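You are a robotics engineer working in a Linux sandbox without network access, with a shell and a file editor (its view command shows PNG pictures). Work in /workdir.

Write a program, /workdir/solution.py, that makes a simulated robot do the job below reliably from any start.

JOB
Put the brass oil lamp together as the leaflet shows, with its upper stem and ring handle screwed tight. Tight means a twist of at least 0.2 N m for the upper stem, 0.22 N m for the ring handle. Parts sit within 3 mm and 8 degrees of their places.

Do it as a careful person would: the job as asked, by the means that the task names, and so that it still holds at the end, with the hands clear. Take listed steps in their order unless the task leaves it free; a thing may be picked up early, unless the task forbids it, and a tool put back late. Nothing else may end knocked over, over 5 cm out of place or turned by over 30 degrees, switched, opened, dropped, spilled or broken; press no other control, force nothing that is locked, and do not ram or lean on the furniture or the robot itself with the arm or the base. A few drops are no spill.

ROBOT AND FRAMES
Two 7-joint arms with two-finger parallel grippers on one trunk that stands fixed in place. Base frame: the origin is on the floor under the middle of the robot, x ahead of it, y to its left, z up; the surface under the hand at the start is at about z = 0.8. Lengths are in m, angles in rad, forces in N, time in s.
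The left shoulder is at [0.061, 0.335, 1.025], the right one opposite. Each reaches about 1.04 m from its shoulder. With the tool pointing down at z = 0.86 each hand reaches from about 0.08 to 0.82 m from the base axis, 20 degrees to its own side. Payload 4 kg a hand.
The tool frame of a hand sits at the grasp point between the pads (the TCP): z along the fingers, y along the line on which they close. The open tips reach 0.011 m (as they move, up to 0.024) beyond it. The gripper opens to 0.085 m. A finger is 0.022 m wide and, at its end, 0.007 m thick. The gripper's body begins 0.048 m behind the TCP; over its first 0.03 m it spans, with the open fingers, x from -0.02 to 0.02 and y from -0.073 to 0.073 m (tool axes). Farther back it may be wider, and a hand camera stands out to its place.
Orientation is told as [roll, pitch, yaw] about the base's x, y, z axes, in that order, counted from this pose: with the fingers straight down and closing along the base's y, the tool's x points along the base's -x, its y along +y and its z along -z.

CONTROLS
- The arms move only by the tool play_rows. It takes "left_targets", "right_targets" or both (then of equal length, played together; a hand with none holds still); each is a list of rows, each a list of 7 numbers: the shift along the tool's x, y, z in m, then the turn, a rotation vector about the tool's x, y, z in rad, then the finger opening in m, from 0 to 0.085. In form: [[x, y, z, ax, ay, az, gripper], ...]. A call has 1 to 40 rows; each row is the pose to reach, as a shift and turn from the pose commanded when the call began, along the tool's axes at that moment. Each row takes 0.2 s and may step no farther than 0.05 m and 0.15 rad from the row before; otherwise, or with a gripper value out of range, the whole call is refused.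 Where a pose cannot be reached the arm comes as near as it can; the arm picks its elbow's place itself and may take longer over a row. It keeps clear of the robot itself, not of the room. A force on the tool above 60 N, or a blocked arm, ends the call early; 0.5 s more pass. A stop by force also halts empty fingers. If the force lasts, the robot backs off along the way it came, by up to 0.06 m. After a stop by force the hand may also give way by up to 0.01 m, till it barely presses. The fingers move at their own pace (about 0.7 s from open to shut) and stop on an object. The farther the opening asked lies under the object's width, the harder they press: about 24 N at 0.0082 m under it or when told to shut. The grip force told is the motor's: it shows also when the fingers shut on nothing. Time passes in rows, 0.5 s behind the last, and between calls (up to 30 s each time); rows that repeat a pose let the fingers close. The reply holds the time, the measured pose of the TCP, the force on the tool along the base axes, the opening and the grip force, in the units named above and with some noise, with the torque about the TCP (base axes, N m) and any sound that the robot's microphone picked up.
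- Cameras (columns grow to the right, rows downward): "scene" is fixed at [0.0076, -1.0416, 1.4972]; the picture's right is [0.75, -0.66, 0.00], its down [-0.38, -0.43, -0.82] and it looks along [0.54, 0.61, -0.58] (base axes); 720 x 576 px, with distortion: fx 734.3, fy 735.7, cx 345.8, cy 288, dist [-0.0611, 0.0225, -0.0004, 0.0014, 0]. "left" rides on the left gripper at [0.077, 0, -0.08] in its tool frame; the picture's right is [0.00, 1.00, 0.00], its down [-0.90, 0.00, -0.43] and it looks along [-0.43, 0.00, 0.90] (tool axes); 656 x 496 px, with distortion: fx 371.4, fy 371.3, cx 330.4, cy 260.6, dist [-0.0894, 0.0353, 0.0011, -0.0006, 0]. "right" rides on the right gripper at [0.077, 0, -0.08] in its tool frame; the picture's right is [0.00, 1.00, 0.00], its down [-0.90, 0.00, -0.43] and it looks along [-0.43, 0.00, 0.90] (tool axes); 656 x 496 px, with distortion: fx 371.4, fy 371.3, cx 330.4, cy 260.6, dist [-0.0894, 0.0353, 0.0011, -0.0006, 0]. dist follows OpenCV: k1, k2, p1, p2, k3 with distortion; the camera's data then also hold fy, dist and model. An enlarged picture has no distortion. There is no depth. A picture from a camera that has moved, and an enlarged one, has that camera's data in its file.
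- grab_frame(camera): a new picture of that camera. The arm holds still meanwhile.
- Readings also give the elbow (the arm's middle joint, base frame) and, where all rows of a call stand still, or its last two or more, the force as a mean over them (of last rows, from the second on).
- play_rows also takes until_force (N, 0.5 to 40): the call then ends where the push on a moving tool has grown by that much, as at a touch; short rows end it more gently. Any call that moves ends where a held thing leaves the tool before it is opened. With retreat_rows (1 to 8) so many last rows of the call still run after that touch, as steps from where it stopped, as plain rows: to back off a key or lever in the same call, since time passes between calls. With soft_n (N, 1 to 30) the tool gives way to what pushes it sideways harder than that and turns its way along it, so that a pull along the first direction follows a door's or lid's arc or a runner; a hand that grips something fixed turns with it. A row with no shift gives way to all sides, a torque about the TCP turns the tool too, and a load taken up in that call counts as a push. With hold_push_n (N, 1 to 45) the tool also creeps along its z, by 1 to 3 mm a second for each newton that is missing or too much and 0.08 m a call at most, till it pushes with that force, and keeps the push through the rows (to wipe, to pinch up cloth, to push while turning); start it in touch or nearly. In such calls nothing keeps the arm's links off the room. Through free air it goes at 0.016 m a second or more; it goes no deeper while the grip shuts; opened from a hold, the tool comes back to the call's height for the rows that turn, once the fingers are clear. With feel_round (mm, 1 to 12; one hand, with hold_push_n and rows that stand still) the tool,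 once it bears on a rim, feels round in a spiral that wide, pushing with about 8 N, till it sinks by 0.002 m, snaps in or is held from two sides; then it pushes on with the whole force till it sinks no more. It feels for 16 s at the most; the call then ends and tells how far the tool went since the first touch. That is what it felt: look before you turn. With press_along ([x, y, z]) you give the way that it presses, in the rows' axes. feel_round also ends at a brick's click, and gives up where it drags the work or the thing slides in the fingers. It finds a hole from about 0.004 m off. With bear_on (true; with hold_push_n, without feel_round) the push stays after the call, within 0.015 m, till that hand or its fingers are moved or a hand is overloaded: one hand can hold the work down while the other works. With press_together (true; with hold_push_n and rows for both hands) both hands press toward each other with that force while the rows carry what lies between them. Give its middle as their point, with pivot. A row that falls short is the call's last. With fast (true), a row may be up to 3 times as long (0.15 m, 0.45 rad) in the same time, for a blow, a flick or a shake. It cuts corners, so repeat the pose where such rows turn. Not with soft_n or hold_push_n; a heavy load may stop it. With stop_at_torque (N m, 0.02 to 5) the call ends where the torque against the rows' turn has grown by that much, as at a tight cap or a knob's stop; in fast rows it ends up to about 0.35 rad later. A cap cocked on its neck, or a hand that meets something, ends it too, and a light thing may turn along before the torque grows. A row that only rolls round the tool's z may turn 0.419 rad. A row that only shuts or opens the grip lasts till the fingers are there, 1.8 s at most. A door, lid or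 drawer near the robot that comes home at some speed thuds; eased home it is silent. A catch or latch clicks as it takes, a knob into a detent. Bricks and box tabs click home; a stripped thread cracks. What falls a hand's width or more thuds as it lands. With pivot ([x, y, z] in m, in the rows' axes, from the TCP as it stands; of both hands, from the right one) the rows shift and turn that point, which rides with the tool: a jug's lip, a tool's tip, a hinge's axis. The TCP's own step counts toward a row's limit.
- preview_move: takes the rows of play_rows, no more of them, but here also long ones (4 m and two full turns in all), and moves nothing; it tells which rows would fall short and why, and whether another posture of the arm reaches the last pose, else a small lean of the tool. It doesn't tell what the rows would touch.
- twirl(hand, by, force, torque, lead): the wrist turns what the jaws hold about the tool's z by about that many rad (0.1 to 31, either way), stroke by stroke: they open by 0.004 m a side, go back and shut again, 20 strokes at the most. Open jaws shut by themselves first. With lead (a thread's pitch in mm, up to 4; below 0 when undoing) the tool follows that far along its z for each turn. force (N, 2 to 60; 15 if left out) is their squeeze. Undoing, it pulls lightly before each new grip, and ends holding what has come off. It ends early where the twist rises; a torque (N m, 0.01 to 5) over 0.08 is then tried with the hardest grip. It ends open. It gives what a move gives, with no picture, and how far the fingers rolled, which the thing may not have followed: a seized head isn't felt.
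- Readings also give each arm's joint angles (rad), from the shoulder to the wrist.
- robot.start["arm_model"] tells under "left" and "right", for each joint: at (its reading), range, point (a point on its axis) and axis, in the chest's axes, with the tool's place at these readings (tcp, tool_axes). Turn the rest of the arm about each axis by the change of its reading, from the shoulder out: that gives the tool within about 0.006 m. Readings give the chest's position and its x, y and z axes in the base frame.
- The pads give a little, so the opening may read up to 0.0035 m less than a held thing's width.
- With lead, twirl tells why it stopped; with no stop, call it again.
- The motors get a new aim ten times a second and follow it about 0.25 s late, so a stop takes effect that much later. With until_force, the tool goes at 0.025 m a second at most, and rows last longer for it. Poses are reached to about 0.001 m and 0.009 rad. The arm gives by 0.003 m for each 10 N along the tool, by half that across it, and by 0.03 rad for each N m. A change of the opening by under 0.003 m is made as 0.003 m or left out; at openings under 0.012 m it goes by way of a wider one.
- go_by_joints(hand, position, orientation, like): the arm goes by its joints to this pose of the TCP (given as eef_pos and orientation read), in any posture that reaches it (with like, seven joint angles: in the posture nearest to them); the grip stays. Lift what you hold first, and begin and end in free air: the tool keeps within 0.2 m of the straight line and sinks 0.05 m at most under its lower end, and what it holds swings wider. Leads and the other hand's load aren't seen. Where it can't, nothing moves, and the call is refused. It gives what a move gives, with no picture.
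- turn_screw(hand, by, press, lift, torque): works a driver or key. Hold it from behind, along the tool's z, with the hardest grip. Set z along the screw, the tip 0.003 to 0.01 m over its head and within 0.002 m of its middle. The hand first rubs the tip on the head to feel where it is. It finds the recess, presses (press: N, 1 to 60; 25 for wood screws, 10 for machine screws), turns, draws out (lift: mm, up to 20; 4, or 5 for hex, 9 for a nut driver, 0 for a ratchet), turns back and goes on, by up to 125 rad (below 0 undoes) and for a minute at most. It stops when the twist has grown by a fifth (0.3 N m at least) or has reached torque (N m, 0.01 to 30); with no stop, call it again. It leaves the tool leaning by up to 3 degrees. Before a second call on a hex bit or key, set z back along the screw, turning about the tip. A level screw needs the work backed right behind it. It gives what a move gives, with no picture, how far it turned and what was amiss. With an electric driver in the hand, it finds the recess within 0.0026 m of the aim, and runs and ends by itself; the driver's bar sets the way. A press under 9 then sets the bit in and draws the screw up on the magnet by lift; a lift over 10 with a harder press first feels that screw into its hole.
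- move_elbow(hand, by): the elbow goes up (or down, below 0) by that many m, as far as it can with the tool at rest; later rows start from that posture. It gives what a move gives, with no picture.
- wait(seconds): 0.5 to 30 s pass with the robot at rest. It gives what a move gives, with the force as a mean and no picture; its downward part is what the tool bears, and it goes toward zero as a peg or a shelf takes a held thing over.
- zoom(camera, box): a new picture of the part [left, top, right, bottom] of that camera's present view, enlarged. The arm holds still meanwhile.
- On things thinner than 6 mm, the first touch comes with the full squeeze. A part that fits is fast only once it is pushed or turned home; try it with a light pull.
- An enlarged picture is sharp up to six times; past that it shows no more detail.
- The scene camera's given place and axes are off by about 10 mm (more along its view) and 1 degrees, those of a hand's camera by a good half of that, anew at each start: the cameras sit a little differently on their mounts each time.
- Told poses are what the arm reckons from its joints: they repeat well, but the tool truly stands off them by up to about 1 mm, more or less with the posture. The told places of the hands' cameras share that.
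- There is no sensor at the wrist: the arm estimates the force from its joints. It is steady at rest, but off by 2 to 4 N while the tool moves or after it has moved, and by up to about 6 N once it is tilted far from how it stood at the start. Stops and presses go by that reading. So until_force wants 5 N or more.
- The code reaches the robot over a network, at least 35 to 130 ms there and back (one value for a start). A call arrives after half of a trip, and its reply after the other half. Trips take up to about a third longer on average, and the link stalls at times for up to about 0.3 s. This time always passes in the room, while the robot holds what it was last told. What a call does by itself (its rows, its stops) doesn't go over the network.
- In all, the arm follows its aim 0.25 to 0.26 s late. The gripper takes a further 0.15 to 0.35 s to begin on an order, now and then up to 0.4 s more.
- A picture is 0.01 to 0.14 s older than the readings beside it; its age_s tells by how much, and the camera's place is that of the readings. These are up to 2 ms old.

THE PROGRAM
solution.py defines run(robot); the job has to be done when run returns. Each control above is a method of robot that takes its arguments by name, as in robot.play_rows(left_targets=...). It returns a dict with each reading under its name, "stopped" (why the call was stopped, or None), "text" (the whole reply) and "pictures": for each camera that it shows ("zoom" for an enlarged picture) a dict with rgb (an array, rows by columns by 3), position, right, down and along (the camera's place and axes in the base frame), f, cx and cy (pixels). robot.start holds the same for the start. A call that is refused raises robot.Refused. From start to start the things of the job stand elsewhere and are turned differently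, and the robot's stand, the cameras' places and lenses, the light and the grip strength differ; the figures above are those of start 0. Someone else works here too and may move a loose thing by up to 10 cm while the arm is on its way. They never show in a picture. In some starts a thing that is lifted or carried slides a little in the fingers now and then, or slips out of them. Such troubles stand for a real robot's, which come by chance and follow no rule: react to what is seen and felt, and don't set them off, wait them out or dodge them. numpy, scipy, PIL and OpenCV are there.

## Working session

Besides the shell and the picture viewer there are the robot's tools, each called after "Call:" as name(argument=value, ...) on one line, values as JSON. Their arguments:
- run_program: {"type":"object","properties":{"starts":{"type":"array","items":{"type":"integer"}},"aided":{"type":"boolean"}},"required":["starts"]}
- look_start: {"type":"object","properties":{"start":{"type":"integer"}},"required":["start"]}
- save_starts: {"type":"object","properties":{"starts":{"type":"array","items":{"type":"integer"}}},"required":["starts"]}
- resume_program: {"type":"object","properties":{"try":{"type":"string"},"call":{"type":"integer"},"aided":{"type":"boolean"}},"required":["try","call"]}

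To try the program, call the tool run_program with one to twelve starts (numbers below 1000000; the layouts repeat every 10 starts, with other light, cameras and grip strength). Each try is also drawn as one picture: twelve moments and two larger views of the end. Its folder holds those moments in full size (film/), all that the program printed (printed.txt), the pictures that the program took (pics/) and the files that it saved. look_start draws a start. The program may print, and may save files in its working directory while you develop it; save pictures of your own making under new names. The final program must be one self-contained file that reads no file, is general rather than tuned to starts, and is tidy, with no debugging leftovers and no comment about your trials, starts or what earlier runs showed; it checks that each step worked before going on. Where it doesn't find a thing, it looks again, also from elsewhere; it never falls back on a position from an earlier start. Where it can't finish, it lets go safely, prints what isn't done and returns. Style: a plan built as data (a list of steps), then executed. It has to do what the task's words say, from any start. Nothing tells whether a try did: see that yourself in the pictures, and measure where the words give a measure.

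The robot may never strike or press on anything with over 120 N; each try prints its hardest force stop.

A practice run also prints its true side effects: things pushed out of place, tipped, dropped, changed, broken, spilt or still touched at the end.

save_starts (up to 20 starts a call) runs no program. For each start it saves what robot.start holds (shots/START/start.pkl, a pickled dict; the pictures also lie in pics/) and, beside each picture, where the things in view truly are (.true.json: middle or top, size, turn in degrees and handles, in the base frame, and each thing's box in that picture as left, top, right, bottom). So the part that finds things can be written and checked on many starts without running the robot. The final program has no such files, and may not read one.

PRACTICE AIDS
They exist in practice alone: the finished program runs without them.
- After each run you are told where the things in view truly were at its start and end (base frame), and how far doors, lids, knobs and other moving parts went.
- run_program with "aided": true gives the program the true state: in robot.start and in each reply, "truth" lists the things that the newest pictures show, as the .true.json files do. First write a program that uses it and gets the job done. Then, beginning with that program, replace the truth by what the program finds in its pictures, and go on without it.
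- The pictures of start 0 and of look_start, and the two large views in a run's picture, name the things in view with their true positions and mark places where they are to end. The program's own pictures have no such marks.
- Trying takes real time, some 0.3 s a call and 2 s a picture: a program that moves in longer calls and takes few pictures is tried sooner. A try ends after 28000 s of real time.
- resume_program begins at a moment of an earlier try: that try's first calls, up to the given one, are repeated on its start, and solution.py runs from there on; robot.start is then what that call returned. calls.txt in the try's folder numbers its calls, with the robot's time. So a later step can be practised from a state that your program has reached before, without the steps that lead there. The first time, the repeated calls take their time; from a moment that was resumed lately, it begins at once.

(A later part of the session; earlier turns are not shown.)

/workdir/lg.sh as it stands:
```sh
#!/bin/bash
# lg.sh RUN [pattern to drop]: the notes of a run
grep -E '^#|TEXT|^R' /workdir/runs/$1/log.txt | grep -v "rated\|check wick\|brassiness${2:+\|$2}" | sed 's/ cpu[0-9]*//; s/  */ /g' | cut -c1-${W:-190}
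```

```bash
cd /workdir && cat src/c_parts.py src/e_fit.py src/d_view.py
```

```text
# ---------------------------------------------------------------- the lamp's parts, in mm, each standing upright

@dataclass(eq=False)
class Kind:
    """A sort of part.

    grips: (width, heading of the closing line in degrees, lowest and highest place that the pads touch).
    turns: how many turns about its axis look alike, 0 for a round part.
    brass: the heights between which it always shows brass.
    rough_grips: further grips, good enough to shift it but not to mount it.
    """
    name: str
    shape: Shape
    grips: list
    turns: int = 0
    flips: bool = False
    count: int = 1
    brass: tuple = (0, 200)
    rough_grips: tuple = ()

    @property
    def height(self):
        return self.shape.high[2]


def font_lofts():
    lofts = [lathe([(4.3, 0), (14.7, 0), (24.4, 6), (27.5, 15.6), (26.5, 24), (25.1, 40), (21.8, 40), (21.8, 6),
                    (7, 6), (7, 34), (4.3, 34)])]
    for quarter in spin(np.arange(4) * np.pi / 2):
        lofts += [apply(quarter, loft) for loft in (
            tube((24, 0, 14.9), (42.5, 0, 13.2), 4.7), tube((42.5, 0, 13.2), (55.5, 0, 21), 4.7),
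            lathe([(0, 21), (5.7, 21), (9, 25.2), (9, 40), (5.2, 40), (5.2, 29), (0, 29)], 20,
                  pose(p=CUP_RADIUS * EX)))]
    return lofts


def bar_lofts():
    lofts = [lathe([(4.3, 0), (10, 0), (10, 14.2), (4.3, 14.2)])]
    for x in (SLOT_RADIUS / MM, -SLOT_RADIUS / MM):
        lofts += [prism(oblong(21.9, 2.8, np.sign(x) * 30.9), 3, 9.2),
                  prism(oblong(5.3, 12.2, x), 0.6, 16, pocket=(oblong(2.35, 8.4, x), 3))]
    return lofts


def ring_lofts():
    around = np.arange(16) * np.pi / 8
    return [lathe([(4.4, 0), (10.9, 0), (10.9, 11.8), (5.9, 18), (0, 18), (0, 10), (4.4, 10)], 24),
            lathe(np.c_[16 + 3.25 * np.cos(around), 3.25 * np.sin(around)], 32, pose(rot(EX * np.pi / 2), UP * 34.9 * MM))]


def shade_lofts():
    half = [(7.6, 12.1), (23.8, 28.3), (26.7, 49.9), (19.9, 65.5)]
    on_edge = pose(np.array([[0.0, 0, 1], [1, 0, 0], [0, 1, 0]]))
    return [prism(half + [(0, 72.5)] + [(-y, z) for y, z in half[::-1]], -0.95, 0.95, on_edge),
            prism(oblong(7.5, 6.05, 0, 6.05), -1.95, 1.95, on_edge)]


CUP_RADIUS, SLOT_RADIUS = 58 * MM, 58 * MM

FOOT = Kind("lamp foot", Shape(lathe(
    [(0, 0), (64.6, 0), (64.8, 3.8), (64.1, 6.2), (52, 13.1), (23, 20), (15.7, 23.7), (16.1, 26.1), (16.3, 27.7),
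     (3.6, 27.7), (3.6, 171), (3, 172), (0, 172)], 48)), [(7.8, 0, 90, 110)])
BALUSTER = Kind("baluster", Shape(lathe(
    [(4.4, 0), (13.8, 0), (14, 3.9), (8.9, 7), (14.4, 14), (14.8, 17.6), (8.9, 31), (12.8, 33.8), (13, 38),
     (4.4, 38)])), [(32.5, 0, 13, 19)])
PAN = Kind("drip pan", Shape(lathe(
    [(4.4, 0), (30, 0), (53.7, 7.6), (54.1, 8.3), (52.8, 8.1), (30, 2), (12.1, 2), (12.1, 15.8), (4.4, 15.8)], 48)),
    [(24.2, 0, 7, 16)])
BEAD = Kind("brass bead", Shape(lathe([(4.4, 0), (9, 0), (13.2, 5), (13.2, 13), (9, 18), (4.4, 18)])),
            [(27, 0, 6, 12)], flips=True)
FONT = Kind("oil font", Shape(*font_lofts()), [(55.4, 45, 15, 24)], turns=4)
WICK = Kind("wick holder", Shape(lathe(
    [(0, 0), (2.7, 0), (4.55, 2), (4.55, 12), (7.75, 12), (7.75, 25.6), (3.3, 28.3), (3.3, 34), (2, 36.5), (0, 36.5)], 24)),
    [(15.8, 0, 13, 25)], count=4, brass=(0, 28))
LID = Kind("font lid", Shape(lathe([(4.4, 0), (25.8, 0), (26, 2.8), (20.2, 7.7), (10, 10), (10, 20), (4.4, 20)])),
           [(20, 0, 12, 20)])
STEM = Kind("upper stem", Shape(lathe(
    [(4, 0), (12.9, 0), (12.9, 16.1), (6.8, 20), (10.5, 27.7), (6.8, 34.2), (11.9, 37), (11.9, 40), (3.75, 40),
     (3.75, 75), (3, 76), (0, 76), (0, 12), (4, 12)], 24)), [(26.2, 0, 7, 16), (7.6, 0, 48, 62)])
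BAR = Kind("shade bar", Shape(*bar_lofts()), [(20, 90, 3, 13)], turns=2)
COLLAR = Kind("fluted collar", Shape(
    lathe([(4.8, 1.6), (9.4, 1.6), (14.4, 4.8), (14.4, 11.2), (13.7, 12), (4.8, 12)], 32, flutes=(8, 0.128)),
    lathe([(4.4, 1), (5.4, 0), (8.9, 0), (8.9, 1.6), (4.4, 1.6)])), [(27, 22.5, 5.5, 11.5), (29, 0, 5.5, 11.5)], turns=8)
RING = Kind("ring handle", Shape(*ring_lofts()), [(22, 90, 3, 11), (22, 0, 4, 11.5), (6.4, 90, 46, 53)], turns=2,
            rough_grips=((38.5, 0, 34, 36),))
SHADE = Kind("lamp shade", Shape(*shade_lofts()), [(2, 0, 50, 62)], turns=2, count=2, brass=(13, 74))
KINDS = (FOOT, FONT, PAN, BAR, SHADE, LID, STEM, RING, BALUSTER, BEAD, COLLAR, WICK)


@dataclass(eq=False)
class Thing:
    """One part: its pose, the part that bears it once mounted, whether it has gone astray, and the turns that it was screwed."""
    kind: Kind
    T: np.ndarray
    host: "Thing" = None
    lost: bool = False
    wound: float = 0.0

    @property
    def body(self):
        return self.kind.shape, self.T

    @property
    def middle(self):
        return apply(self.T, self.kind.shape.middle)

    @property
    def corners(self):
        return apply(self.T, self.kind.shape.vertices)


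# ---------------------------------------------------------------- the gripper, in its tool frame

CAMERA = pose(rot(rotvec(np.array([[0, -0.9026, -0.4305], [1, 0, 0], [0, -0.4305, 0.9026]]))), (0.077, 0.0, -0.081))
WIDE_OPEN = 0.085


def fingertip(gap):
    """How far beyond the TCP the fingers reach."""
    return np.sqrt(0.05706 ** 2 - (0.0375 - (WIDE_OPEN - gap) / 2) ** 2) - 0.0324


def gripper_boxes(gap):
    """Lower and upper corners of boxes that hold the half of the hand at positive y."""
    tip, y = fingertip(gap) / MM, gap / 2 / MM
    boxes = [((-6.7, y, tip - 5), (6.7, y + 7.5, tip)),
             ((-11, y, tip - 38), (11, y + 7.5, tip - 3.4)),
             ((-8, y, tip - 38), (8, y + 13.5, tip - 12)),
             ((-14, y + 1, tip - 58), (14, y + 32, tip - 36)),
             ((-20, min(y + 1, 7 + y / 3), -48), (20, y + 22, tip - 42)),
             ((-21, -75, -82), (21, 75, -47)),
             ((-54, -30, -122), (0, 30, -78)),
             ((0, -25, -120), (97, 25, -77)),
             ((0, -50, -165), (93, 50, -130)),
             ((-46, -46, -330), (46, 46, -82))]
    return np.moveaxis(np.array(boxes, np.float32), 1, 0) * MM


@functools.cache
def finger_shape(gap_mm, boxes=4):
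    """The fingers, or with more of the boxes the whole hand."""
    low, high = gripper_boxes(gap_mm * MM)[:, :boxes] / MM
    return Shape(*[prism(oblong((b[0] - a[0]) / 2 + 1.5, (b[1] - a[1]) / 2 + 0.7, 0, side * (a[1] + b[1]) / 2), a[2], b[2] + 1.5)
                   for a, b in zip(low, high) for side in (1, -1)])


def open_pads():
    """The two pads of the open hand, with their rounded ends."""
    around = np.linspace(0, np.pi / 2, 6)
    corner = np.c_[5.55 + 5.25 * np.cos(around), 5.35 + 5.25 * np.sin(around)]
    outline = np.r_[[(10.8, -26.9)], corner, corner[::-1] * (-1, 1), [(-10.8, -26.9)]]
    return Shape(*[prism(outline, y, y + 6.75, pose(rot(EX * np.pi / 2))) for y in (42.8, -49.55)])


def fingers_in(view):
    """The fingers that stand in a hand camera's own picture."""
    return [(finger_shape(round(view.gap / MM)), view.tool)]


def hand_room(tools, gap, points, most=30 * MM):
    """For each tool pose, how far the hand stays from the nearest of these points; below zero if it is inside."""
    low, high = gripper_boxes(gap)
    room = np.full(len(tools), most)
    points = points.astype(np.float32)
    for first in range(0, len(tools), 40):
        T = tools[first:first + 40].astype(np.float32)
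        local = (points - T[:, None, :3, 3]) @ T[:, :3, :3]
        local[..., 1] = np.abs(local[..., 1])
        k, n = np.nonzero(((local > low.min(0) - most) & (local < high.max(0) + most)).all(-1))
        out = np.maximum(low - local[k, n, None], local[k, n, None] - high)
        distance = np.sqrt((np.maximum(out, 0) ** 2).sum(-1)) + np.minimum(out.max(-1), 0)
        np.minimum.at(room, first + k, distance.min(-1, initial=most))
    return room


@functools.lru_cache(64)
def hand_corners(gap):
    """Corners and edge middles of the hand's boxes."""
    low, high = gripper_boxes(gap)
    mix = np.array(list(itertools.product((0, 1), (0, 1), (0, 0.5, 1))))
    half = (low[:, None] + (high - low)[:, None] * mix).reshape(-1, 3)
    return np.concatenate([half, half * (1, -1, 1)])

# ---------------------------------------------------------------- fitting shapes to pictures

def first_hit(view, uv, bodies):
    """The depth at which the rays through these pixels first meet a (shape, pose) of the list."""
    depth = np.full(len(uv), np.inf)
    if not len(uv):
        return depth
    rays, low, high = view.rays(uv), uv.min(0), uv.max(0)
    for shape, T in bodies:
        C = inv(view.T) @ T
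        x = apply(C, shape.middle)
        if x[2] > 2 * shape.radius:
            centre, reach = (view.K @ x)[:2] / x[2], 1.6 * view.K[0, 0] * shape.radius / (x[2] - shape.radius)
            if (centre + reach < low).any() or (centre - reach > high).any():
                continue
        normals = shape.normals @ C[:3, :3].T
        offset = (normals * apply(C, shape.faces[:, 0])).sum(1)
        faces = apply(C, shape.faces[offset < 0].reshape(-1, 3)).reshape(-1, 4, 3)
        normals, offset = normals[offset < 0], offset[offset < 0]
        walls = np.cross(faces, np.roll(faces, -1, 1)).astype(np.float32)
        flat = rays.astype(np.float32)
        within = flat @ walls[:, 0].T <= 0
        for k in (1, 2, 3):
            within &= flat @ walls[:, k].T <= 0
        ray, face = np.nonzero(within)
        np.minimum.at(depth, ray, offset[face] / np.minimum((rays[ray] * normals[face]).sum(1), -1e-9))
    return depth


def visible_edges(view, shape, T, others, most=260):
    """Points on the outline and sharp edges of a shape that a view shows.

    Gives their places, outward directions in the picture, the lengths they stand for and
    whether each lies on the outline against the background.
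    """
    sight = unit(shape.edge_at - apply(inv(T), view.eye))
    facing = (shape.edge_normals * sight[:, None]).sum(2)
    contour = facing[:, 0] * facing[:, 1] < 0
    k = np.nonzero(contour | (shape.edge_sharp & (facing.max(1) < 0)))[0]
    k = k[view.inside(view.project(apply(T, shape.edge_at[k]))[0], 4)]
    share = max(1.0, len(k) / (2 * most))
    k = k[(np.arange(int(len(k) / share)) * share).astype(int)]
    at = apply(T, shape.edge_at[k])
    across = np.cross(shape.edge_along[k], sight[k])
    length = shape.edge_length[k] * np.linalg.norm(across, axis=1) * share
    across = unit(across) * np.where((across * shape.edge_normals[k].sum(1)).sum(1) < 0, -1, 1)[:, None]
    uv, depth = view.project(at)
    tangent = unit(view.project(at + MM * shape.edge_along[k] @ T[:3, :3].T)[0] - uv)
    normal = tangent[:, ::-1] * (1, -1)
    normal *= np.where((normal * (view.project(at + MM * across @ T[:3, :3].T)[0] - uv)).sum(1) < 0, -1, 1)[:, None]
    pixel = (view.K[0, 0] / depth)[:, None]
    own = first_hit(view, uv + normal * pixel * 0.15 * MM, [(shape, T)])
    keep = own > depth - 0.8 * MM
    outline = contour[k] & np.isinf(own)
    if others and keep.any():
        beside = np.concatenate([(uv + normal * pixel * side * MM)[keep] for side in (-0.7, 0.7)])
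        keep[keep] = first_hit(view, beside, others).reshape(2, -1).min(0) > depth[keep] - 1 * MM
    return at[keep], normal[keep], length[keep], outline[keep]


def find_edges(view, at, normal, outline, reach):
    """How far along its normal (m) the picture shows each edge point, and how clearly."""
    uv, depth = view.project(at)
    pixel = view.K[0, 0] / depth
    step = np.maximum(reach * pixel / 12, 0.5)
    index = np.arange(-16, 17)
    line = uv[:, None] + normal[:, None] * (step[:, None] * index)[..., None]
    aside = (normal[:, ::-1] * (1, -1) * np.clip(0.3 * MM * pixel, 0.7, 2.5)[:, None])[:, None]
    profile = sum(cv2.remap(view.layers, (line + side * aside).astype(np.float32), None, cv2.INTER_LINEAR,
                            borderMode=cv2.BORDER_REPLICATE) for side in (-1, 0, 1)) / 3
    wide = (step < 0.8)[:, None, None]
    slope = np.where(wide, profile[:, 6:-2] - profile[:, 2:-6], profile[:, 5:-3] - profile[:, 3:-5])
    contrast = np.sqrt((slope[..., :3] ** 2) @ np.float32([1, 3, 3]))
    total = np.cumsum(profile[..., 3], 1) - profile[..., 3] / 2
    drop = (2 * total[:, 4:-4] - total[:, :-8] - total[:, 8:]) / 4
    strength = contrast / (contrast + 0.35) * np.where(outline[:, None], 0.45 + 0.9 * np.maximum(drop, -0.3), 0.6)
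    offset = index[4:-4] * (step / pixel)[:, None]
    best = (strength * np.exp(-0.5 * (offset / reach) ** 2))[:, 1:-1].argmax(1) + 1
    rows = np.arange(len(at))
    for _ in range(2):
        best = np.clip(best + contrast[rows[:, None], best[:, None] + (-1, 0, 1)].argmax(1) - 1, 1, 23)
    a, b, c = (contrast[rows, best + d] for d in (-1, 0, 1))
    fine = np.clip((a - c) / np.minimum(2 * (a - 2 * b + c), -1e-6), -0.5, 0.5)
    return offset[rows, best] + fine * step / pixel, strength[rows, best]


@dataclass
class Guess:
    """Where a shape is thought to be, and how far that may be off along and about the axes of a frame.

    swell: by how much the true outline may be fuller or leaner than the shape's.
    A fit moves it, and notes for each view how long its visible edges are and how much of them the picture bears out.
    """
    shape: Shape
    T: np.ndarray
    slack: tuple
    frame: np.ndarray = None
    swell: float = 0.0
    shown: np.ndarray = None
    borne: np.ndarray = None

    @property
    def support(self):
        return self.borne.sum() / max(self.shown.sum(), 1e-9)

    @property
    def clear(self):
        """Whether the pictures together, or one of them alone, bear the guess out."""
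        return (self.borne.sum() > 0.4 * self.shown.sum() + 2 * MM) or (self.borne > 0.45 * self.shown + 5 * MM).any()


def fit(guesses, views, others=(), reaches=(4, 2.5, 1.5, 0.8), drifts=0.0, together=0.0):
    """Moves the guesses till their edges lie on those in the views; gives each view's drift, then their slide as one.

    drifts tells how far each camera may be off, together how far that slide may be; a guess with a frame keeps out of it.
    """
    frames = [pose(p=apply(guess.T, guess.shape.middle)) if guess.frame is None else guess.frame for guess in guesses]
    starts = [guess.T for guess in guesses]
    drifts = np.r_[np.repeat(np.broadcast_to(drifts, len(views)), 3), together, together, 0]
    prior = np.maximum(np.r_[np.ravel([(*guess.slack, guess.swell) for guess in guesses]), drifts], 1e-6) ** -2
    state = np.zeros(len(prior))
    own, offsets = state[:7 * len(guesses)].reshape(-1, 7), state[7 * len(guesses):].reshape(-1, 3)
    for reach in reaches:
        found = [np.empty((0, 5 + len(state)))]
        for (n, guess), (k, view) in itertools.product(enumerate(guesses), enumerate(views)):
            about = [*others, *((other.shape, other.T) for other in guesses if other is not guess)]
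            about = [(shape, shifted(T, offsets[k])) for shape, T in about] + fingers_in(view)
            at, normal, length, outline = visible_edges(view, guess.shape, shifted(guess.T, offsets[k]), about)
            if len(at) >= 3:
                uv, depth = view.project(at)
                push = np.c_[normal, -(normal * view.rays(uv)[:, :2]).sum(1)] @ view.T[:3, :3].T
                local, J = push @ frames[n][:3, :3], np.zeros((len(at), len(state)))
                J[:, 7 * n:7 * n + 7] = np.c_[local, np.cross(apply(inv(frames[n]), at) - own[n, :3], local), outline]
                J[:, own.size + 3 * k:own.size + 3 * k + 3], J[:, -3:] = push, push * (guess.frame is None)
                found.append(np.c_[(*find_edges(view, at, normal, outline, reach * MM), length * np.where(outline, 1.0, 0.6),
                                    depth / view.K[0, 0], np.full(len(at), n * len(views) + k), J)])
        (gap, strength, length, size, pair), J = np.concatenate(found)[:, :5].T, np.concatenate(found)[:, 5:]
        sharp, move = np.maximum(0.15 * MM, 0.45 * size), np.zeros(len(state))
        for tolerance in (0.6, 0.4, 0.25, 0.2, 0.2):
            scale = np.maximum(sharp, tolerance * reach * MM)
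            w = np.maximum(strength, 0) * length / (3 * MM) / (scale ** 2 + (gap - J @ move) ** 2) ** 2 * scale ** 2
            move = np.linalg.solve(J.T @ (J * w[:, None]) + np.diag(prior), J.T @ (w * gap) - prior * state)
        offsets += move[own.size:].reshape(-1, 3)
        close = np.exp(-0.5 * ((gap - J @ move) / (2 * sharp)) ** 2) * ramp(strength, 0.05, 0.25)
        shown, borne = (np.bincount(pair.astype(int), length * share, len(guesses) * len(views)).reshape(len(guesses), -1)
                        for share in (1.0, close))
        for n, (guess, step) in enumerate(zip(guesses, move[:own.size].reshape(-1, 7))):
            own[n, :6] = np.r_[own[n, :3] + step[:3], rotvec(rot(step[3:6]) @ rot(own[n, 3:6]))]
            change = frames[n] @ pose(rot(own[n, 3:6]), own[n, :3]) @ inv(frames[n])
            guess.T = shifted(change @ starts[n], offsets[-1] * (guess.frame is None))
            guess.shown, guess.borne = shown[n], borne[n]
    return offsets

# ---------------------------------------------------------------- pictures

class View:
    """One picture without distortion, with the place of its camera."""

    def __init__(self, picture, hand, gap, told_tool):
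        self.hand, self.gap, self.told_tool = hand, gap, told_tool
        self.K = np.array([[picture["f"], 0, picture["cx"]],
                           [0, picture.get("fy", picture["f"]), picture["cy"]], [0, 0, 1]])
        self.rgb = np.ascontiguousarray(picture["rgb"])
        if "dist" in picture:
            self.rgb = cv2.undistort(self.rgb, self.K, np.array(picture["dist"]))
        axes = np.stack([picture["right"], picture["down"], picture["along"]], 1)
        self.T = self.told = pose(rot(rotvec(axes)), picture["position"])
        self.tool, self.gain = told_tool, np.ones(3, np.float32)
        self.size = np.array(self.rgb.shape[1::-1])

    @property
    def eye(self):
        return self.T[:3, 3]

    def project(self, points):
        x = (points - self.eye) @ (self.T[:3, :3] @ self.K.T)
        return x[..., :2] / np.maximum(x[..., 2:], 1e-3), x[..., 2]

    def rays(self, uv):
        """Directions in the camera's axes, of depth one."""
        return np.concatenate([uv, np.ones(uv.shape[:-1] + (1,))], -1) @ np.linalg.inv(self.K).T

    def inside(self, uv, border=2):
        return ((uv >= border) & (uv < self.size - border)).all(-1)

    def onto_plane(self, image, origin, cell, shape):
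        """An image of this view as it falls on a level grid; rows run along x, columns along y."""
        grid = np.array([[0, cell, origin[0]], [cell, 0, origin[1]], [0, 0, origin[2]], [0, 0, 1]])
        return cv2.warpPerspective(image, self.K @ inv(self.T)[:3] @ grid, shape[::-1],
                                   flags=cv2.INTER_LINEAR | cv2.WARP_INVERSE_MAP)

    def layers(self):
        """Lightness, two hues and how much like brass each pixel looks."""
        smooth = cv2.GaussianBlur(self.rgb.astype(np.float32), (0, 0), 0.8)
        r, g, b = np.moveaxis(np.log(smooth * self.gain + 12), 2, 0)
        warm, yellow = r - g, g - b
        glint, dark = ramp(smooth[..., 0], 233, 250), ramp(g, 4.6, 3.9)
        printed = ramp(g, 4.6, 4.85) * ramp(warm - 0.1 * yellow, 0.13, 0.07) * (1 - glint)
        brass = ramp(yellow + 0.14 * dark, 0.3, 0.46) * ramp(warm + 0.06 * dark, -0.06, 0.0)
        brass *= ramp(warm - 0.5 * yellow, 0.26, 0.14) * (1 - printed)
        return np.dstack([g, warm, yellow, brass]).astype(np.float32)

    def brass(self):
        """Two bytes a pixel: how much like brass or a glint on brass it looks, and whether it shows the scene."""
        light, brass = self.layers[..., 0], self.layers[..., 3]
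        wide = np.ones((int(self.K[0, 0] / 34) | 1,) * 2)
        glints = np.maximum(cv2.morphologyEx(brass, cv2.MORPH_CLOSE, wide) * ramp(light, 4.9, 5.1), 0.6 * (self.rgb[..., 1] > 247))
        self.forget()
        return (np.dstack([np.maximum(brass, glints), np.ones_like(brass)]) * unhidden(self)[..., None] * 255).astype(np.uint8)

    def forget(self):
        self.__dict__.pop("layers", None)
```

Call:
look_start(start=0)

```text
time: 0.0
left_eef_pos: [0.4349, 0.1496, 1.0737]
left_orientation: [0.0, 0.0, 0.0]
left_force: [0.0, 0.0, 0.0]
left_moment: [0.0, 0.0, 0.0]
left_finger_gap: 0.0851
left_finger_force: 0.0
left_joint angles: [0.145, 0.281, -0.407, 1.463, 0.112, 1.421, 2.587]
left_elbow: [0.1739, 0.319, 1.43]
right_eef_pos: [0.4559, -0.2961, 1.0758]
right_orientation: [0.0, 0.0, -0.002]
right_force: [0.0, 0.0, 0.0]
right_moment: [0.0, 0.0, 0.0]
right_finger_gap: 0.0851
right_finger_force: 0.0
right_joint angles: [-0.775, 0.574, -1.463, 1.497, 0.572, 1.573, 2.475]
right_elbow: [0.2121, -0.4939, 1.3809]
chest position: [0.0001, -0.0001, 1.0249]
chest axes: [[1.0, -0.0004, 0.0], [0.0004, 1.0, 0.0], [0.0, 0.0, 1.0]]
pictures: runs/073_start0/pics/000_scene.png, runs/073_start0/pics/000_right.png, runs/073_start0/pics/000_left.png
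```

```bash
cd /workdir && cat build.sh && cat src/g_arm.py && cat src/x_dev.py | head -100
```

```text
#!/bin/bash
# usage: build.sh            the final program
#        build.sh dev        the same with logging
#        build.sh exp.py     with logging and another run()
#        build.sh RUN CALL   with logging, going on from the saved state of that call
cd /workdir
if [ -z "$1" ]; then cat src/[a-w]_*.py | grep -v '# dev$' > solution.py
elif [ "$1" = dev ]; then cat src/[a-w]_*.py src/x_dev.py > solution.py
elif [ -n "$2" ]; then f=$(ls /workdir/runs/$1/state_$(printf %04d $2)_*.pkl | tail -1); cat src/[a-w]_*.py src/x_dev.py > solution.py
  printf 'def run(robot):\n    robot = Recorder(robot)\n    bench, arms = restore("%s", robot)\n    %s\n    carry_out(bench, arms)\n' $f "${3:-pass}" >> solution.py
else cat src/[a-w]_*.py src/x_dev.py "$@" > solution.py; fi
python3 -m py_compile solution.py && wc -l solution.py


# ---------------------------------------------------------------- one arm of the robot

class Trouble(Exception):
    """A move or a check went wrong."""


class Slip(Trouble):
    """The held thing has left the fingers."""


class Refusal(Trouble):
    """The robot would not do as it was told, and has not moved."""


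TOOL_DOWN = np.diag([-1.0, 1.0, -1.0])
LOST_HOLD = "left the tool"


def tool_pose(p, yaw, tilt):
    """The tool leaning toward the heading yaw by tilt, with its camera on the upper side."""
    R = spin(np.add(yaw, np.pi))[..., :3, :3] @ TOOL_DOWN @ rot(np.multiply.outer(tilt, EY))
    return pose(R, p)


def between(A, B, step, turn=0.12):
    """Evenly spaced poses on the straight way from A to B, without A."""
    shift, twist = B[:3, 3] - A[:3, 3], rotvec(B[:3, :3] @ A[:3, :3].T)
    count = int(max(1, np.ceil(np.linalg.norm(shift) / step), np.ceil(np.linalg.norm(twist) / turn)))
    share = np.arange(1, count + 1)[:, None] / count
    return pose(rot(share * twist) @ A[:3, :3], A[:3, 3] + share * shift)


def rolling(by, step):
    """The shifts and turns that roll a tool about its own axis."""
    return np.outer(np.linspace(0, by, 1 + int(np.ceil(abs(by) / step)))[1:], (0, 0, 0, 0, 0, 1))


class Arm:
    def __init__(self, robot, hand, readings):
        self.robot, self.hand, self.readings = robot, hand, readings
        chest = pose(np.array(readings["chest axes"]).T, readings["chest position"])
        self.chain = Chain(readings["arm_model"][hand], chest, SIDE[hand])
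        self.lens = {key: readings["pictures"][hand][key] for key in ("f", "cx", "cy", "dist")}
        self.mount, self.camera_slide, self.camera_offset, self.offset = np.eye(4), np.eye(4), np.zeros(3), np.zeros(3)
        self.grip, self.gain = WIDE_OPEN, np.ones(3, np.float32)
        self.trail, self.shunned = [], []
        self.load = self.hold = self.origin = self.stance = self.other = self.rest = None

    def read(self, name):
        return np.array(self.readings[f"{self.hand}_{name}"])

    @property
    def told(self):
        return pose(Rotation.from_euler("xyz", self.read("orientation")).as_matrix() @ TOOL_DOWN, self.read("eef_pos"))

    @property
    def T(self):
        return shifted(self.told, self.offset)

    @property
    def q(self):
        return self.read("joint angles")

    @property
    def gap(self):
        return float(self.read("finger_gap"))

    @property
    def body(self):
        return finger_shape(round(self.gap / MM), None), self.T

    @property
    def roll_left(self):
        """How far the last joint can still roll the tool clockwise."""
        return self.chain.limit[6, 1] - self.q[6] * np.sign(self.chain.axes[6] @ self.chain.home[:3, 2])

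    def call(self, control, **arguments):
        """Uses a control, and checks that nothing has stopped it but what was asked to."""
        try:
            reply = getattr(self.robot, control)(**arguments)
        except self.robot.Refused as refusal:
            raise Refusal(f"{control} was refused: {refusal}") from None
        self.readings.update({key: value for key, value in reply.items() if key != "pictures"})
        stopped, thing = reply.get("stopped") or "", self.load
        if thing:
            thing.T = self.T @ self.hold
            if LOST_HOLD in stopped or (self.gap < 2 * MM and thing.kind is not SHADE):
                self.load, thing.lost = None, True
                raise Slip(f"the {thing.kind.name} slipped out of the fingers")
        if stopped and LOST_HOLD not in stopped and not {"until_force", "stop_at_torque", "feel_round"} & set(arguments):
            raise Trouble(f"the {self.hand} arm was stopped: {stopped}")
        return reply

    def targets(self, steps):
        return {f"{self.hand}_targets": np.c_[steps, np.full(len(steps), self.grip)].tolist()}

    def play(self, steps, **options):
        """Plays rows of shifts and turns; tells whether a touch or a twist ended them."""
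        stopped = self.call("play_rows", **self.targets(steps), **options)["stopped"]
        return bool(stopped) and LOST_HOLD not in stopped

    def rows(self, tools, **options):
        """Takes the tool through these poses; tells whether a touch stopped it."""
        for first in range(0, len(tools), 40):
            D = inv(tools[first - 1] if first else self.T) @ tools[first:first + 40]
            if self.play(np.c_[D[:, :3, 3], rotvec(D[:, :3, :3])], **options):
                return True
        if np.linalg.norm((tools[-1] - self.T)[:3, 3]) > 12 * MM:
            raise Trouble(f"the {self.hand} arm fell short")
        return False

    def line(self, goal, step=0.02, **options):
        return self.rows(between(self.T, goal, step), **options)

    def roll(self, by, step, **options):
        """Turns the tool about its own axis; tells whether a twist stopped it."""
        return self.play(rolling(by, step), **options)

    def can_roll(self, by):
        """Whether the wrist, helped by the elbow, can turn the tool so far about its own axis."""
        return "fall short" not in self.call("preview_move", **self.targets(rolling(by, 0.4)))["text"]

    def fingers(self, opening):
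        opening = float(np.clip(opening, 0, WIDE_OPEN))
        if opening != self.grip:
            self.grip = opening
            self.play(np.zeros((1, 6)))
            if self.readings["stopped"]:
                self.play(np.zeros((1, 6)))

    def swing_to(self, q):
        """Goes by the joints to this posture."""
        T = self.chain.forward(q[None])[0][0]
        angles = Rotation.from_matrix(T[:3, :3] @ TOOL_DOWN).as_euler("xyz")
        self.call("go_by_joints", hand=self.hand, position=T[:3, 3].tolist(), orientation=angles.tolist(), like=q.tolist())

    def correct(self, view):
        view.T = shifted(view.told @ self.camera_slide @ self.mount, self.camera_offset + self.offset)
        view.tool, view.gain = shifted(view.told_tool, self.offset), self.gain
        return view

    def frame(self):
        picture = self.call("grab_frame", camera=self.hand)["pictures"][self.hand]
        return self.correct(View(picture, self.hand, self.gap, self.told))

    def zoom(self, centre, radius):
        """An enlarged picture of the ball about centre."""
        lens, size = self.lens, np.array([656, 496])
        x = apply(inv(self.T @ CAMERA @ self.mount), centre)
        uv = x[:2] / max(x[2], 0.03)
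        spread = min(uv @ uv, 1.5)
        uv = uv * (1 + lens["dist"][0] * spread + lens["dist"][1] * spread ** 2) * lens["f"] + (lens["cx"], lens["cy"])
        half = np.clip(lens["f"] * radius / max(x[2], 0.03), 41, 248) * size / size[1]
        uv = np.clip(uv, half, size - half)
        box = np.r_[uv - half, uv + half].round().astype(int).tolist()
        picture = self.call("zoom", camera=self.hand, box=box)["pictures"]["zoom"]
        return self.correct(View(picture, self.hand, self.gap, self.told))


# ================================================================ development only
import pickle, time, os, sys, glob
np.seterr(all='ignore')
np.set_printoptions(precision=2, suppress=True, linewidth=200)
def keep(view, tag, **more):
    d = {k: v for k, v in view.__dict__.items() if k not in ("layers", "brass")}
    d["rgb"] = cv2.imencode(".png", view.rgb)[1]
    with open("views.pkl", "ab") as f:
        pickle.dump((tag, d, dict(more, call=Recorder.count)), f)
    return view
def _fmt(w):
    if isinstance(w, (float, np.floating)): return "%.2f" % w
    if isinstance(w, (list, tuple)): return "(" + " ".join(map(_fmt, w)) + ")"
    return str(w)
def note(*words):
    with open("log.txt", "a") as f:
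        print("#", Recorder.count, "cpu%.0f" % time.process_time(), *map(_fmt, words), file=f)
class Recorder:
    count = 0
    def __init__(self, robot):
        self.robot, self.Refused, self.start = robot, robot.Refused, robot.start
    def __getattr__(self, control):
        def call(**a):
            hand = a.get("hand") or a.get("camera") or ("left" if "left_targets" in a else "right")
            rows = a.get(hand + "_targets")
            opts = {k: (np.round(v, 3).tolist() if not isinstance(v, (str, bool)) else v) for k, v in a.items() if "targets" not in k and k not in ("hand", "camera", "like", "orientation")}
            what = f"{control} {hand[0]} " + (f"n{len(rows)} {np.array(rows[-1]) * (1000, 1000, 1000, 57.3, 57.3, 57.3, 1000)} " if rows else "") + str(opts or "")
            try:
                r = getattr(self.robot, control)(**a)
            except self.robot.Refused as e:
                print("R", what, "REFUSED", e, file=open("log.txt", "a")); raise
            Recorder.count += 1
            with open("log.txt", "a") as f:
                if hand + "_eef_pos" in r:
                    g = lambda n: np.array(r[f"{hand}_{n}"])
                    print(Recorder.count, "t%.0f" % r["time"], what, "->", g("eef_pos") * 1000, "F", g("force").round(1), "M", g("moment"), "gap %.1f/%.0f" % (g("finger_gap") * 1000, g("finger_force")), (r["stopped"] or "").replace("the force on the tool changed by as much as was asked", "TOUCH").replace("; the commanded pose now lies on the row's line, as far along as the tool got", ""), file=f)
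                    known = ("time:", "left_", "right_", "chest", "truth", "left joints allow", "right joints allow", "stopped in row")
                    rest = [l for l in r["text"].split("\n") if l.strip() and not l.startswith(known)]
                    if rest: print("    TEXT", " | ".join(rest)[:600], file=f)
                else:
                    print(Recorder.count, what, file=f)
            return r
        return call
class _P(pickle.Pickler):
    def persistent_id(self, o):
        if isinstance(o, Kind): return ("kind", o.name)
        if isinstance(o, Recorder): return ("robot",)
        if isinstance(o, Step): return ("step", PLAN.index(o))
        if isinstance(o, type) and o.__module__ == Kind.__module__: return ("class", o.__name__)
    def reducer_override(self, o):
        if type(o).__module__ == Kind.__module__ and not isinstance(o, type) and not callable(o):
            return (object.__new__, (type(o),), {k: v for k, v in o.__dict__.items() if k not in ("layers", "brass", "pictures")})
        return NotImplemented
def checkpoint(name, state):
    note("CHECKPOINT", name)
    with open(f"state_{Recorder.count:04d}_{name}.pkl", "wb") as f:
        _P(f).dump(state)
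def restore(path, robot):
    class U(pickle.Unpickler):
        def persistent_load(self, p):
            return robot if p[0] == "robot" else PLAN[p[1]] if p[0] == "step" else globals()[p[1]] if p[0] == "class" else next(k for k in KINDS if k.name == p[1])
    Recorder.count = int(os.path.basename(path).split("_")[1])
    out = U(open(path, "rb")).load()
    out[0].__dict__.setdefault("tried", []), out[0].__dict__.setdefault("unseated", [])
    for t in out[0].things: t.__dict__.setdefault("wound", 0.0)
    for a in out[1].values(): a.__dict__.setdefault("camera_slide", np.eye(4)), a.__dict__.setdefault("trail", []), a.__dict__.setdefault("shunned", [])
    return out
def describe(transfer):
    def one(st):
        z = st.tool[:3, 2]
        return 'tilt %.0f az %.0f camz %.2f open %.0f c %.2f' % (np.degrees(np.arccos(np.clip(-z[2], -1, 1))), np.degrees(np.arctan2(z[1], z[0])), st.tool[2, 0], st.opening * 1000, st.cost)
    def margin():
        best = -9
        for w, _, low, high in transfer.thing.kind.grips:
            if abs(w * MM - transfer.width) < 1e-6:
                x, _, z = apply(inv(transfer.hold), np.outer(np.linspace(low, high, 5) * MM, UP)).T
                best = max(best, np.median(on_pad(x, z - fingertip(w * MM))) / MM)
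        return best
    return transfer and '%s %.2f w%.0f/m%.1f | %s | %s' % (transfer.arm.hand, transfer.cost, transfer.width * 1000, margin(), one(transfer.pick), one(transfer.place))
def upgrade(bench, arms):
    """old pickles"""
    bench.done = {}
    for a in arms.values(): a.stance = a.origin = None
    for t in bench.things: t.host, t.lost = None, False
    for step in PLAN:
        c = [t for t in bench.things if t.kind is step.kind and getattr(t, "mounted", False)]
        if c and step.action is mount:
            t = min(c, key=lambda t: np.linalg.norm(t.T[:3, 3] - apply(bench.part(step.host).T, np.array(step.seat) * MM)))
            t.host = bench.part(step.host); bench.done[step] = t
            if t.kind is WICK: t.T = t.host.T @ pose(p=np.array(step.seat) * MM)
        elif c: bench.done[step] = c[0]
    return bench, arms
def spy(arm):
    """aided runs: the true turns of the lamp's parts"""
    if "truth" in arm.readings or getattr(spy, "on", False):
        arm.other.zoom(arm.T[:3, 3] - 0.05 * UP, 0.12)
        note("TRUE", *["%s %.0f z%.0f" % (t["name"].split()[-1], t["yaw"], t["centre"][2] * 1000) for t in arm.readings["truth"] if t["name"].split()[-1] in ("foot", "font", "stem", "bar", "handle", "lid", "holder")])
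```

```bash
cd /workdir; ./lg.sh 072_start111 | grep -n -E "wring|left|steady|braced|screw" | head -40
```

```text
1:# 74 pads left 0.84 [0.41 0.07 0.54]
3:# 74 pads left 0.83 [-0.01 -0. -0. ]
16:# 179 plan baluster 24 1 left 0.92 w32/m5.5 | tilt 45 az -85 camz 0.71 open 50 c 0.32 | tilt 45 az -105 camz 0.71 open 50 c 0.47
17:# 186 pick baluster left [0.84] [190.] [0.16 0.27 0.03] 0.00
31:# 208 plan drip pan 24 1 left 1.09 w24/m5.8 | tilt 38 az -36 camz 0.52 open 42 c 0.22 | tilt 30 az -60 camz 0.50 open 42 c 0.61
32:# 213 pick drip pan left [0.88] [361.] [ 0.1 -0.2 0.06] -0.25
46:# 234 plan brass bead 48 1 left 1.53 w27/m5.5 | tilt 35 az 20 camz 0.57 open 45 c 0.61 | tilt 35 az -60 camz 0.57 open 45 c 0.57
47:# 241 pick brass bead left [0.87] [157.] [ 0.27 -0.68 0.03] 0.00
61:# 264 plan oil font 4 1 left 0.36 w55/m6.4 | tilt 25 az -0 camz 0.42 open 73 c 0.14 | tilt 25 az -60 camz 0.42 open 73 c 0.04
62:# 269 pick oil font left [0.66] [936.] [-0.25 0.09 0.28] -0.02
76:# 291 plan wick holder 24 1 left 2.30 w16/m3.5 | tilt 15 az -40 camz 0.26 open 34 c 0.24 | tilt 15 az -75 camz 0.26 open 34 c 0.87
77:# 296 pick wick holder left [0.73] [89.] [ 0.19 -0. 0.01] -0.00
88:# 318 plan wick holder 24 1 left 2.40 w16/m3.5 | tilt 25 az -130 camz 0.42 open 34 c 0.27 | tilt 25 az -60 camz 0.42 open 34 c 1.00
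89:# 321 pick wick holder left [0.88] [81.] [0.07 0.16 0.01] -0.00
100:# 342 plan wick holder 24 1 left 2.04 w16/m1.2 | tilt 30 az -55 camz 0.50 open 34 c 0.17 | tilt 30 az -74 camz 0.50 open 34 c 0.32
101:# 346 pick wick holder left [0.91] [73.] [ 0.1 -0.08 0.01] 0.00
112:# 368 plan wick holder 24 1 left 3.27 w16/m2.8 | tilt 1 az -79 camz -0.02 open 34 c 0.60 | tilt 90 az -60 camz 1.00 open 34 c 0.95
113:# 372 pick wick holder left [0.82] [111.] [ 0. -0.1 -0.01] 0.13
157:# 453 screw left 0.61 [ 0.54 0.94 -0.34 0.39 0.28 1.82 -0.15] brace 0.86
158:# 453 screw right 0.34 [ 0.38 0.79 -0.39 0.72 0.27 1.66 -0.11] brace 1.02
160:# 468 left 5.93 6.90
161:# 471 wring 6.90 1.00 False 6.90 twist 0.14 [587.39 -35.07] 4.37 wound 1.10 26.40 26.9
162:# 471 steady (1.02 [-0.24 -0.93 -0.26] -0.97 0.04)
163:# 475 pick oil font left [0.56] [490.] [-0.51 1.33 0.05] 0.33
164:# 478 braced 18.20 27.0 [-0.8 1.4 0.5]
165:# 483 wring 1.96 0.25 False 1.97 twist 0.09 [587.39 -35.07] 3.07 wound 1.41 25.70 15.5
166:# 488 wring 3.13 0.25 False 3.13 twist 0.10 [587.59 -35.17] 2.37 wound 1.91 25.70 17.5
167:# 493 wring 3.13 0.25 False 3.14 twist 0.03 [587.69 -35.07] 2.37 wound 2.41 25.70 16.8
168:# 498 wring 3.14 0.25 False 3.14 twist -0.02 [587.74 -35.27] 1.17 wound 2.91 25.70 16.3
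169:# 503 wring 3.14 0.25 False 3.14 twist 0.01 [587.74 -35.07] 0.67 wound 3.41 25.70 17.8
170:# 508 wring 3.14 0.25 False 3.14 twist -0.04 [587.64 -35.22] -0.03 wound 3.91 25.70 15.7
171:# 513 wring 3.14 0.25 True 0.99 twist -0.14 [587.64 -35.22] -0.63 wound 4.07 25.70 17.1
172:# 516 wring 0.60 0.25 True 0.09 twist -0.13 [587.64 -35.22] -0.63 wound 4.08 25.70 26.2
173:# 519 wring 0.60 0.42 True 0.06 twist 0.04 [587.64 -35.22] -0.53 wound 4.09 25.70 27.3
237:# 689 screw right 1.48 [ 0.42 0.7 -0.38 0.78 0.24 1.7 -0.95] brace 0.60
239:# 699 steady (0.60 [-0.18 -0.95 -0.26] -0.97 0.03)
240:# 703 pick shade bar left [0.65] [405.] [ 0.15 -0.1 -0.1 ] 0.96
241:# 706 braced 10.90 27.3 [ 0.2 -0.3 -1. ]
243:# 712 wring 3.14 0.27 False 3.14 twist 0.17 [587.44 -35.17] 5.14 wound 0.50 6.90 25.6
244:# 717 wring 3.14 0.27 False 3.14 twist 0.01 [587.54 -35.07] 4.54 wound 1.00 6.90 25.1
```

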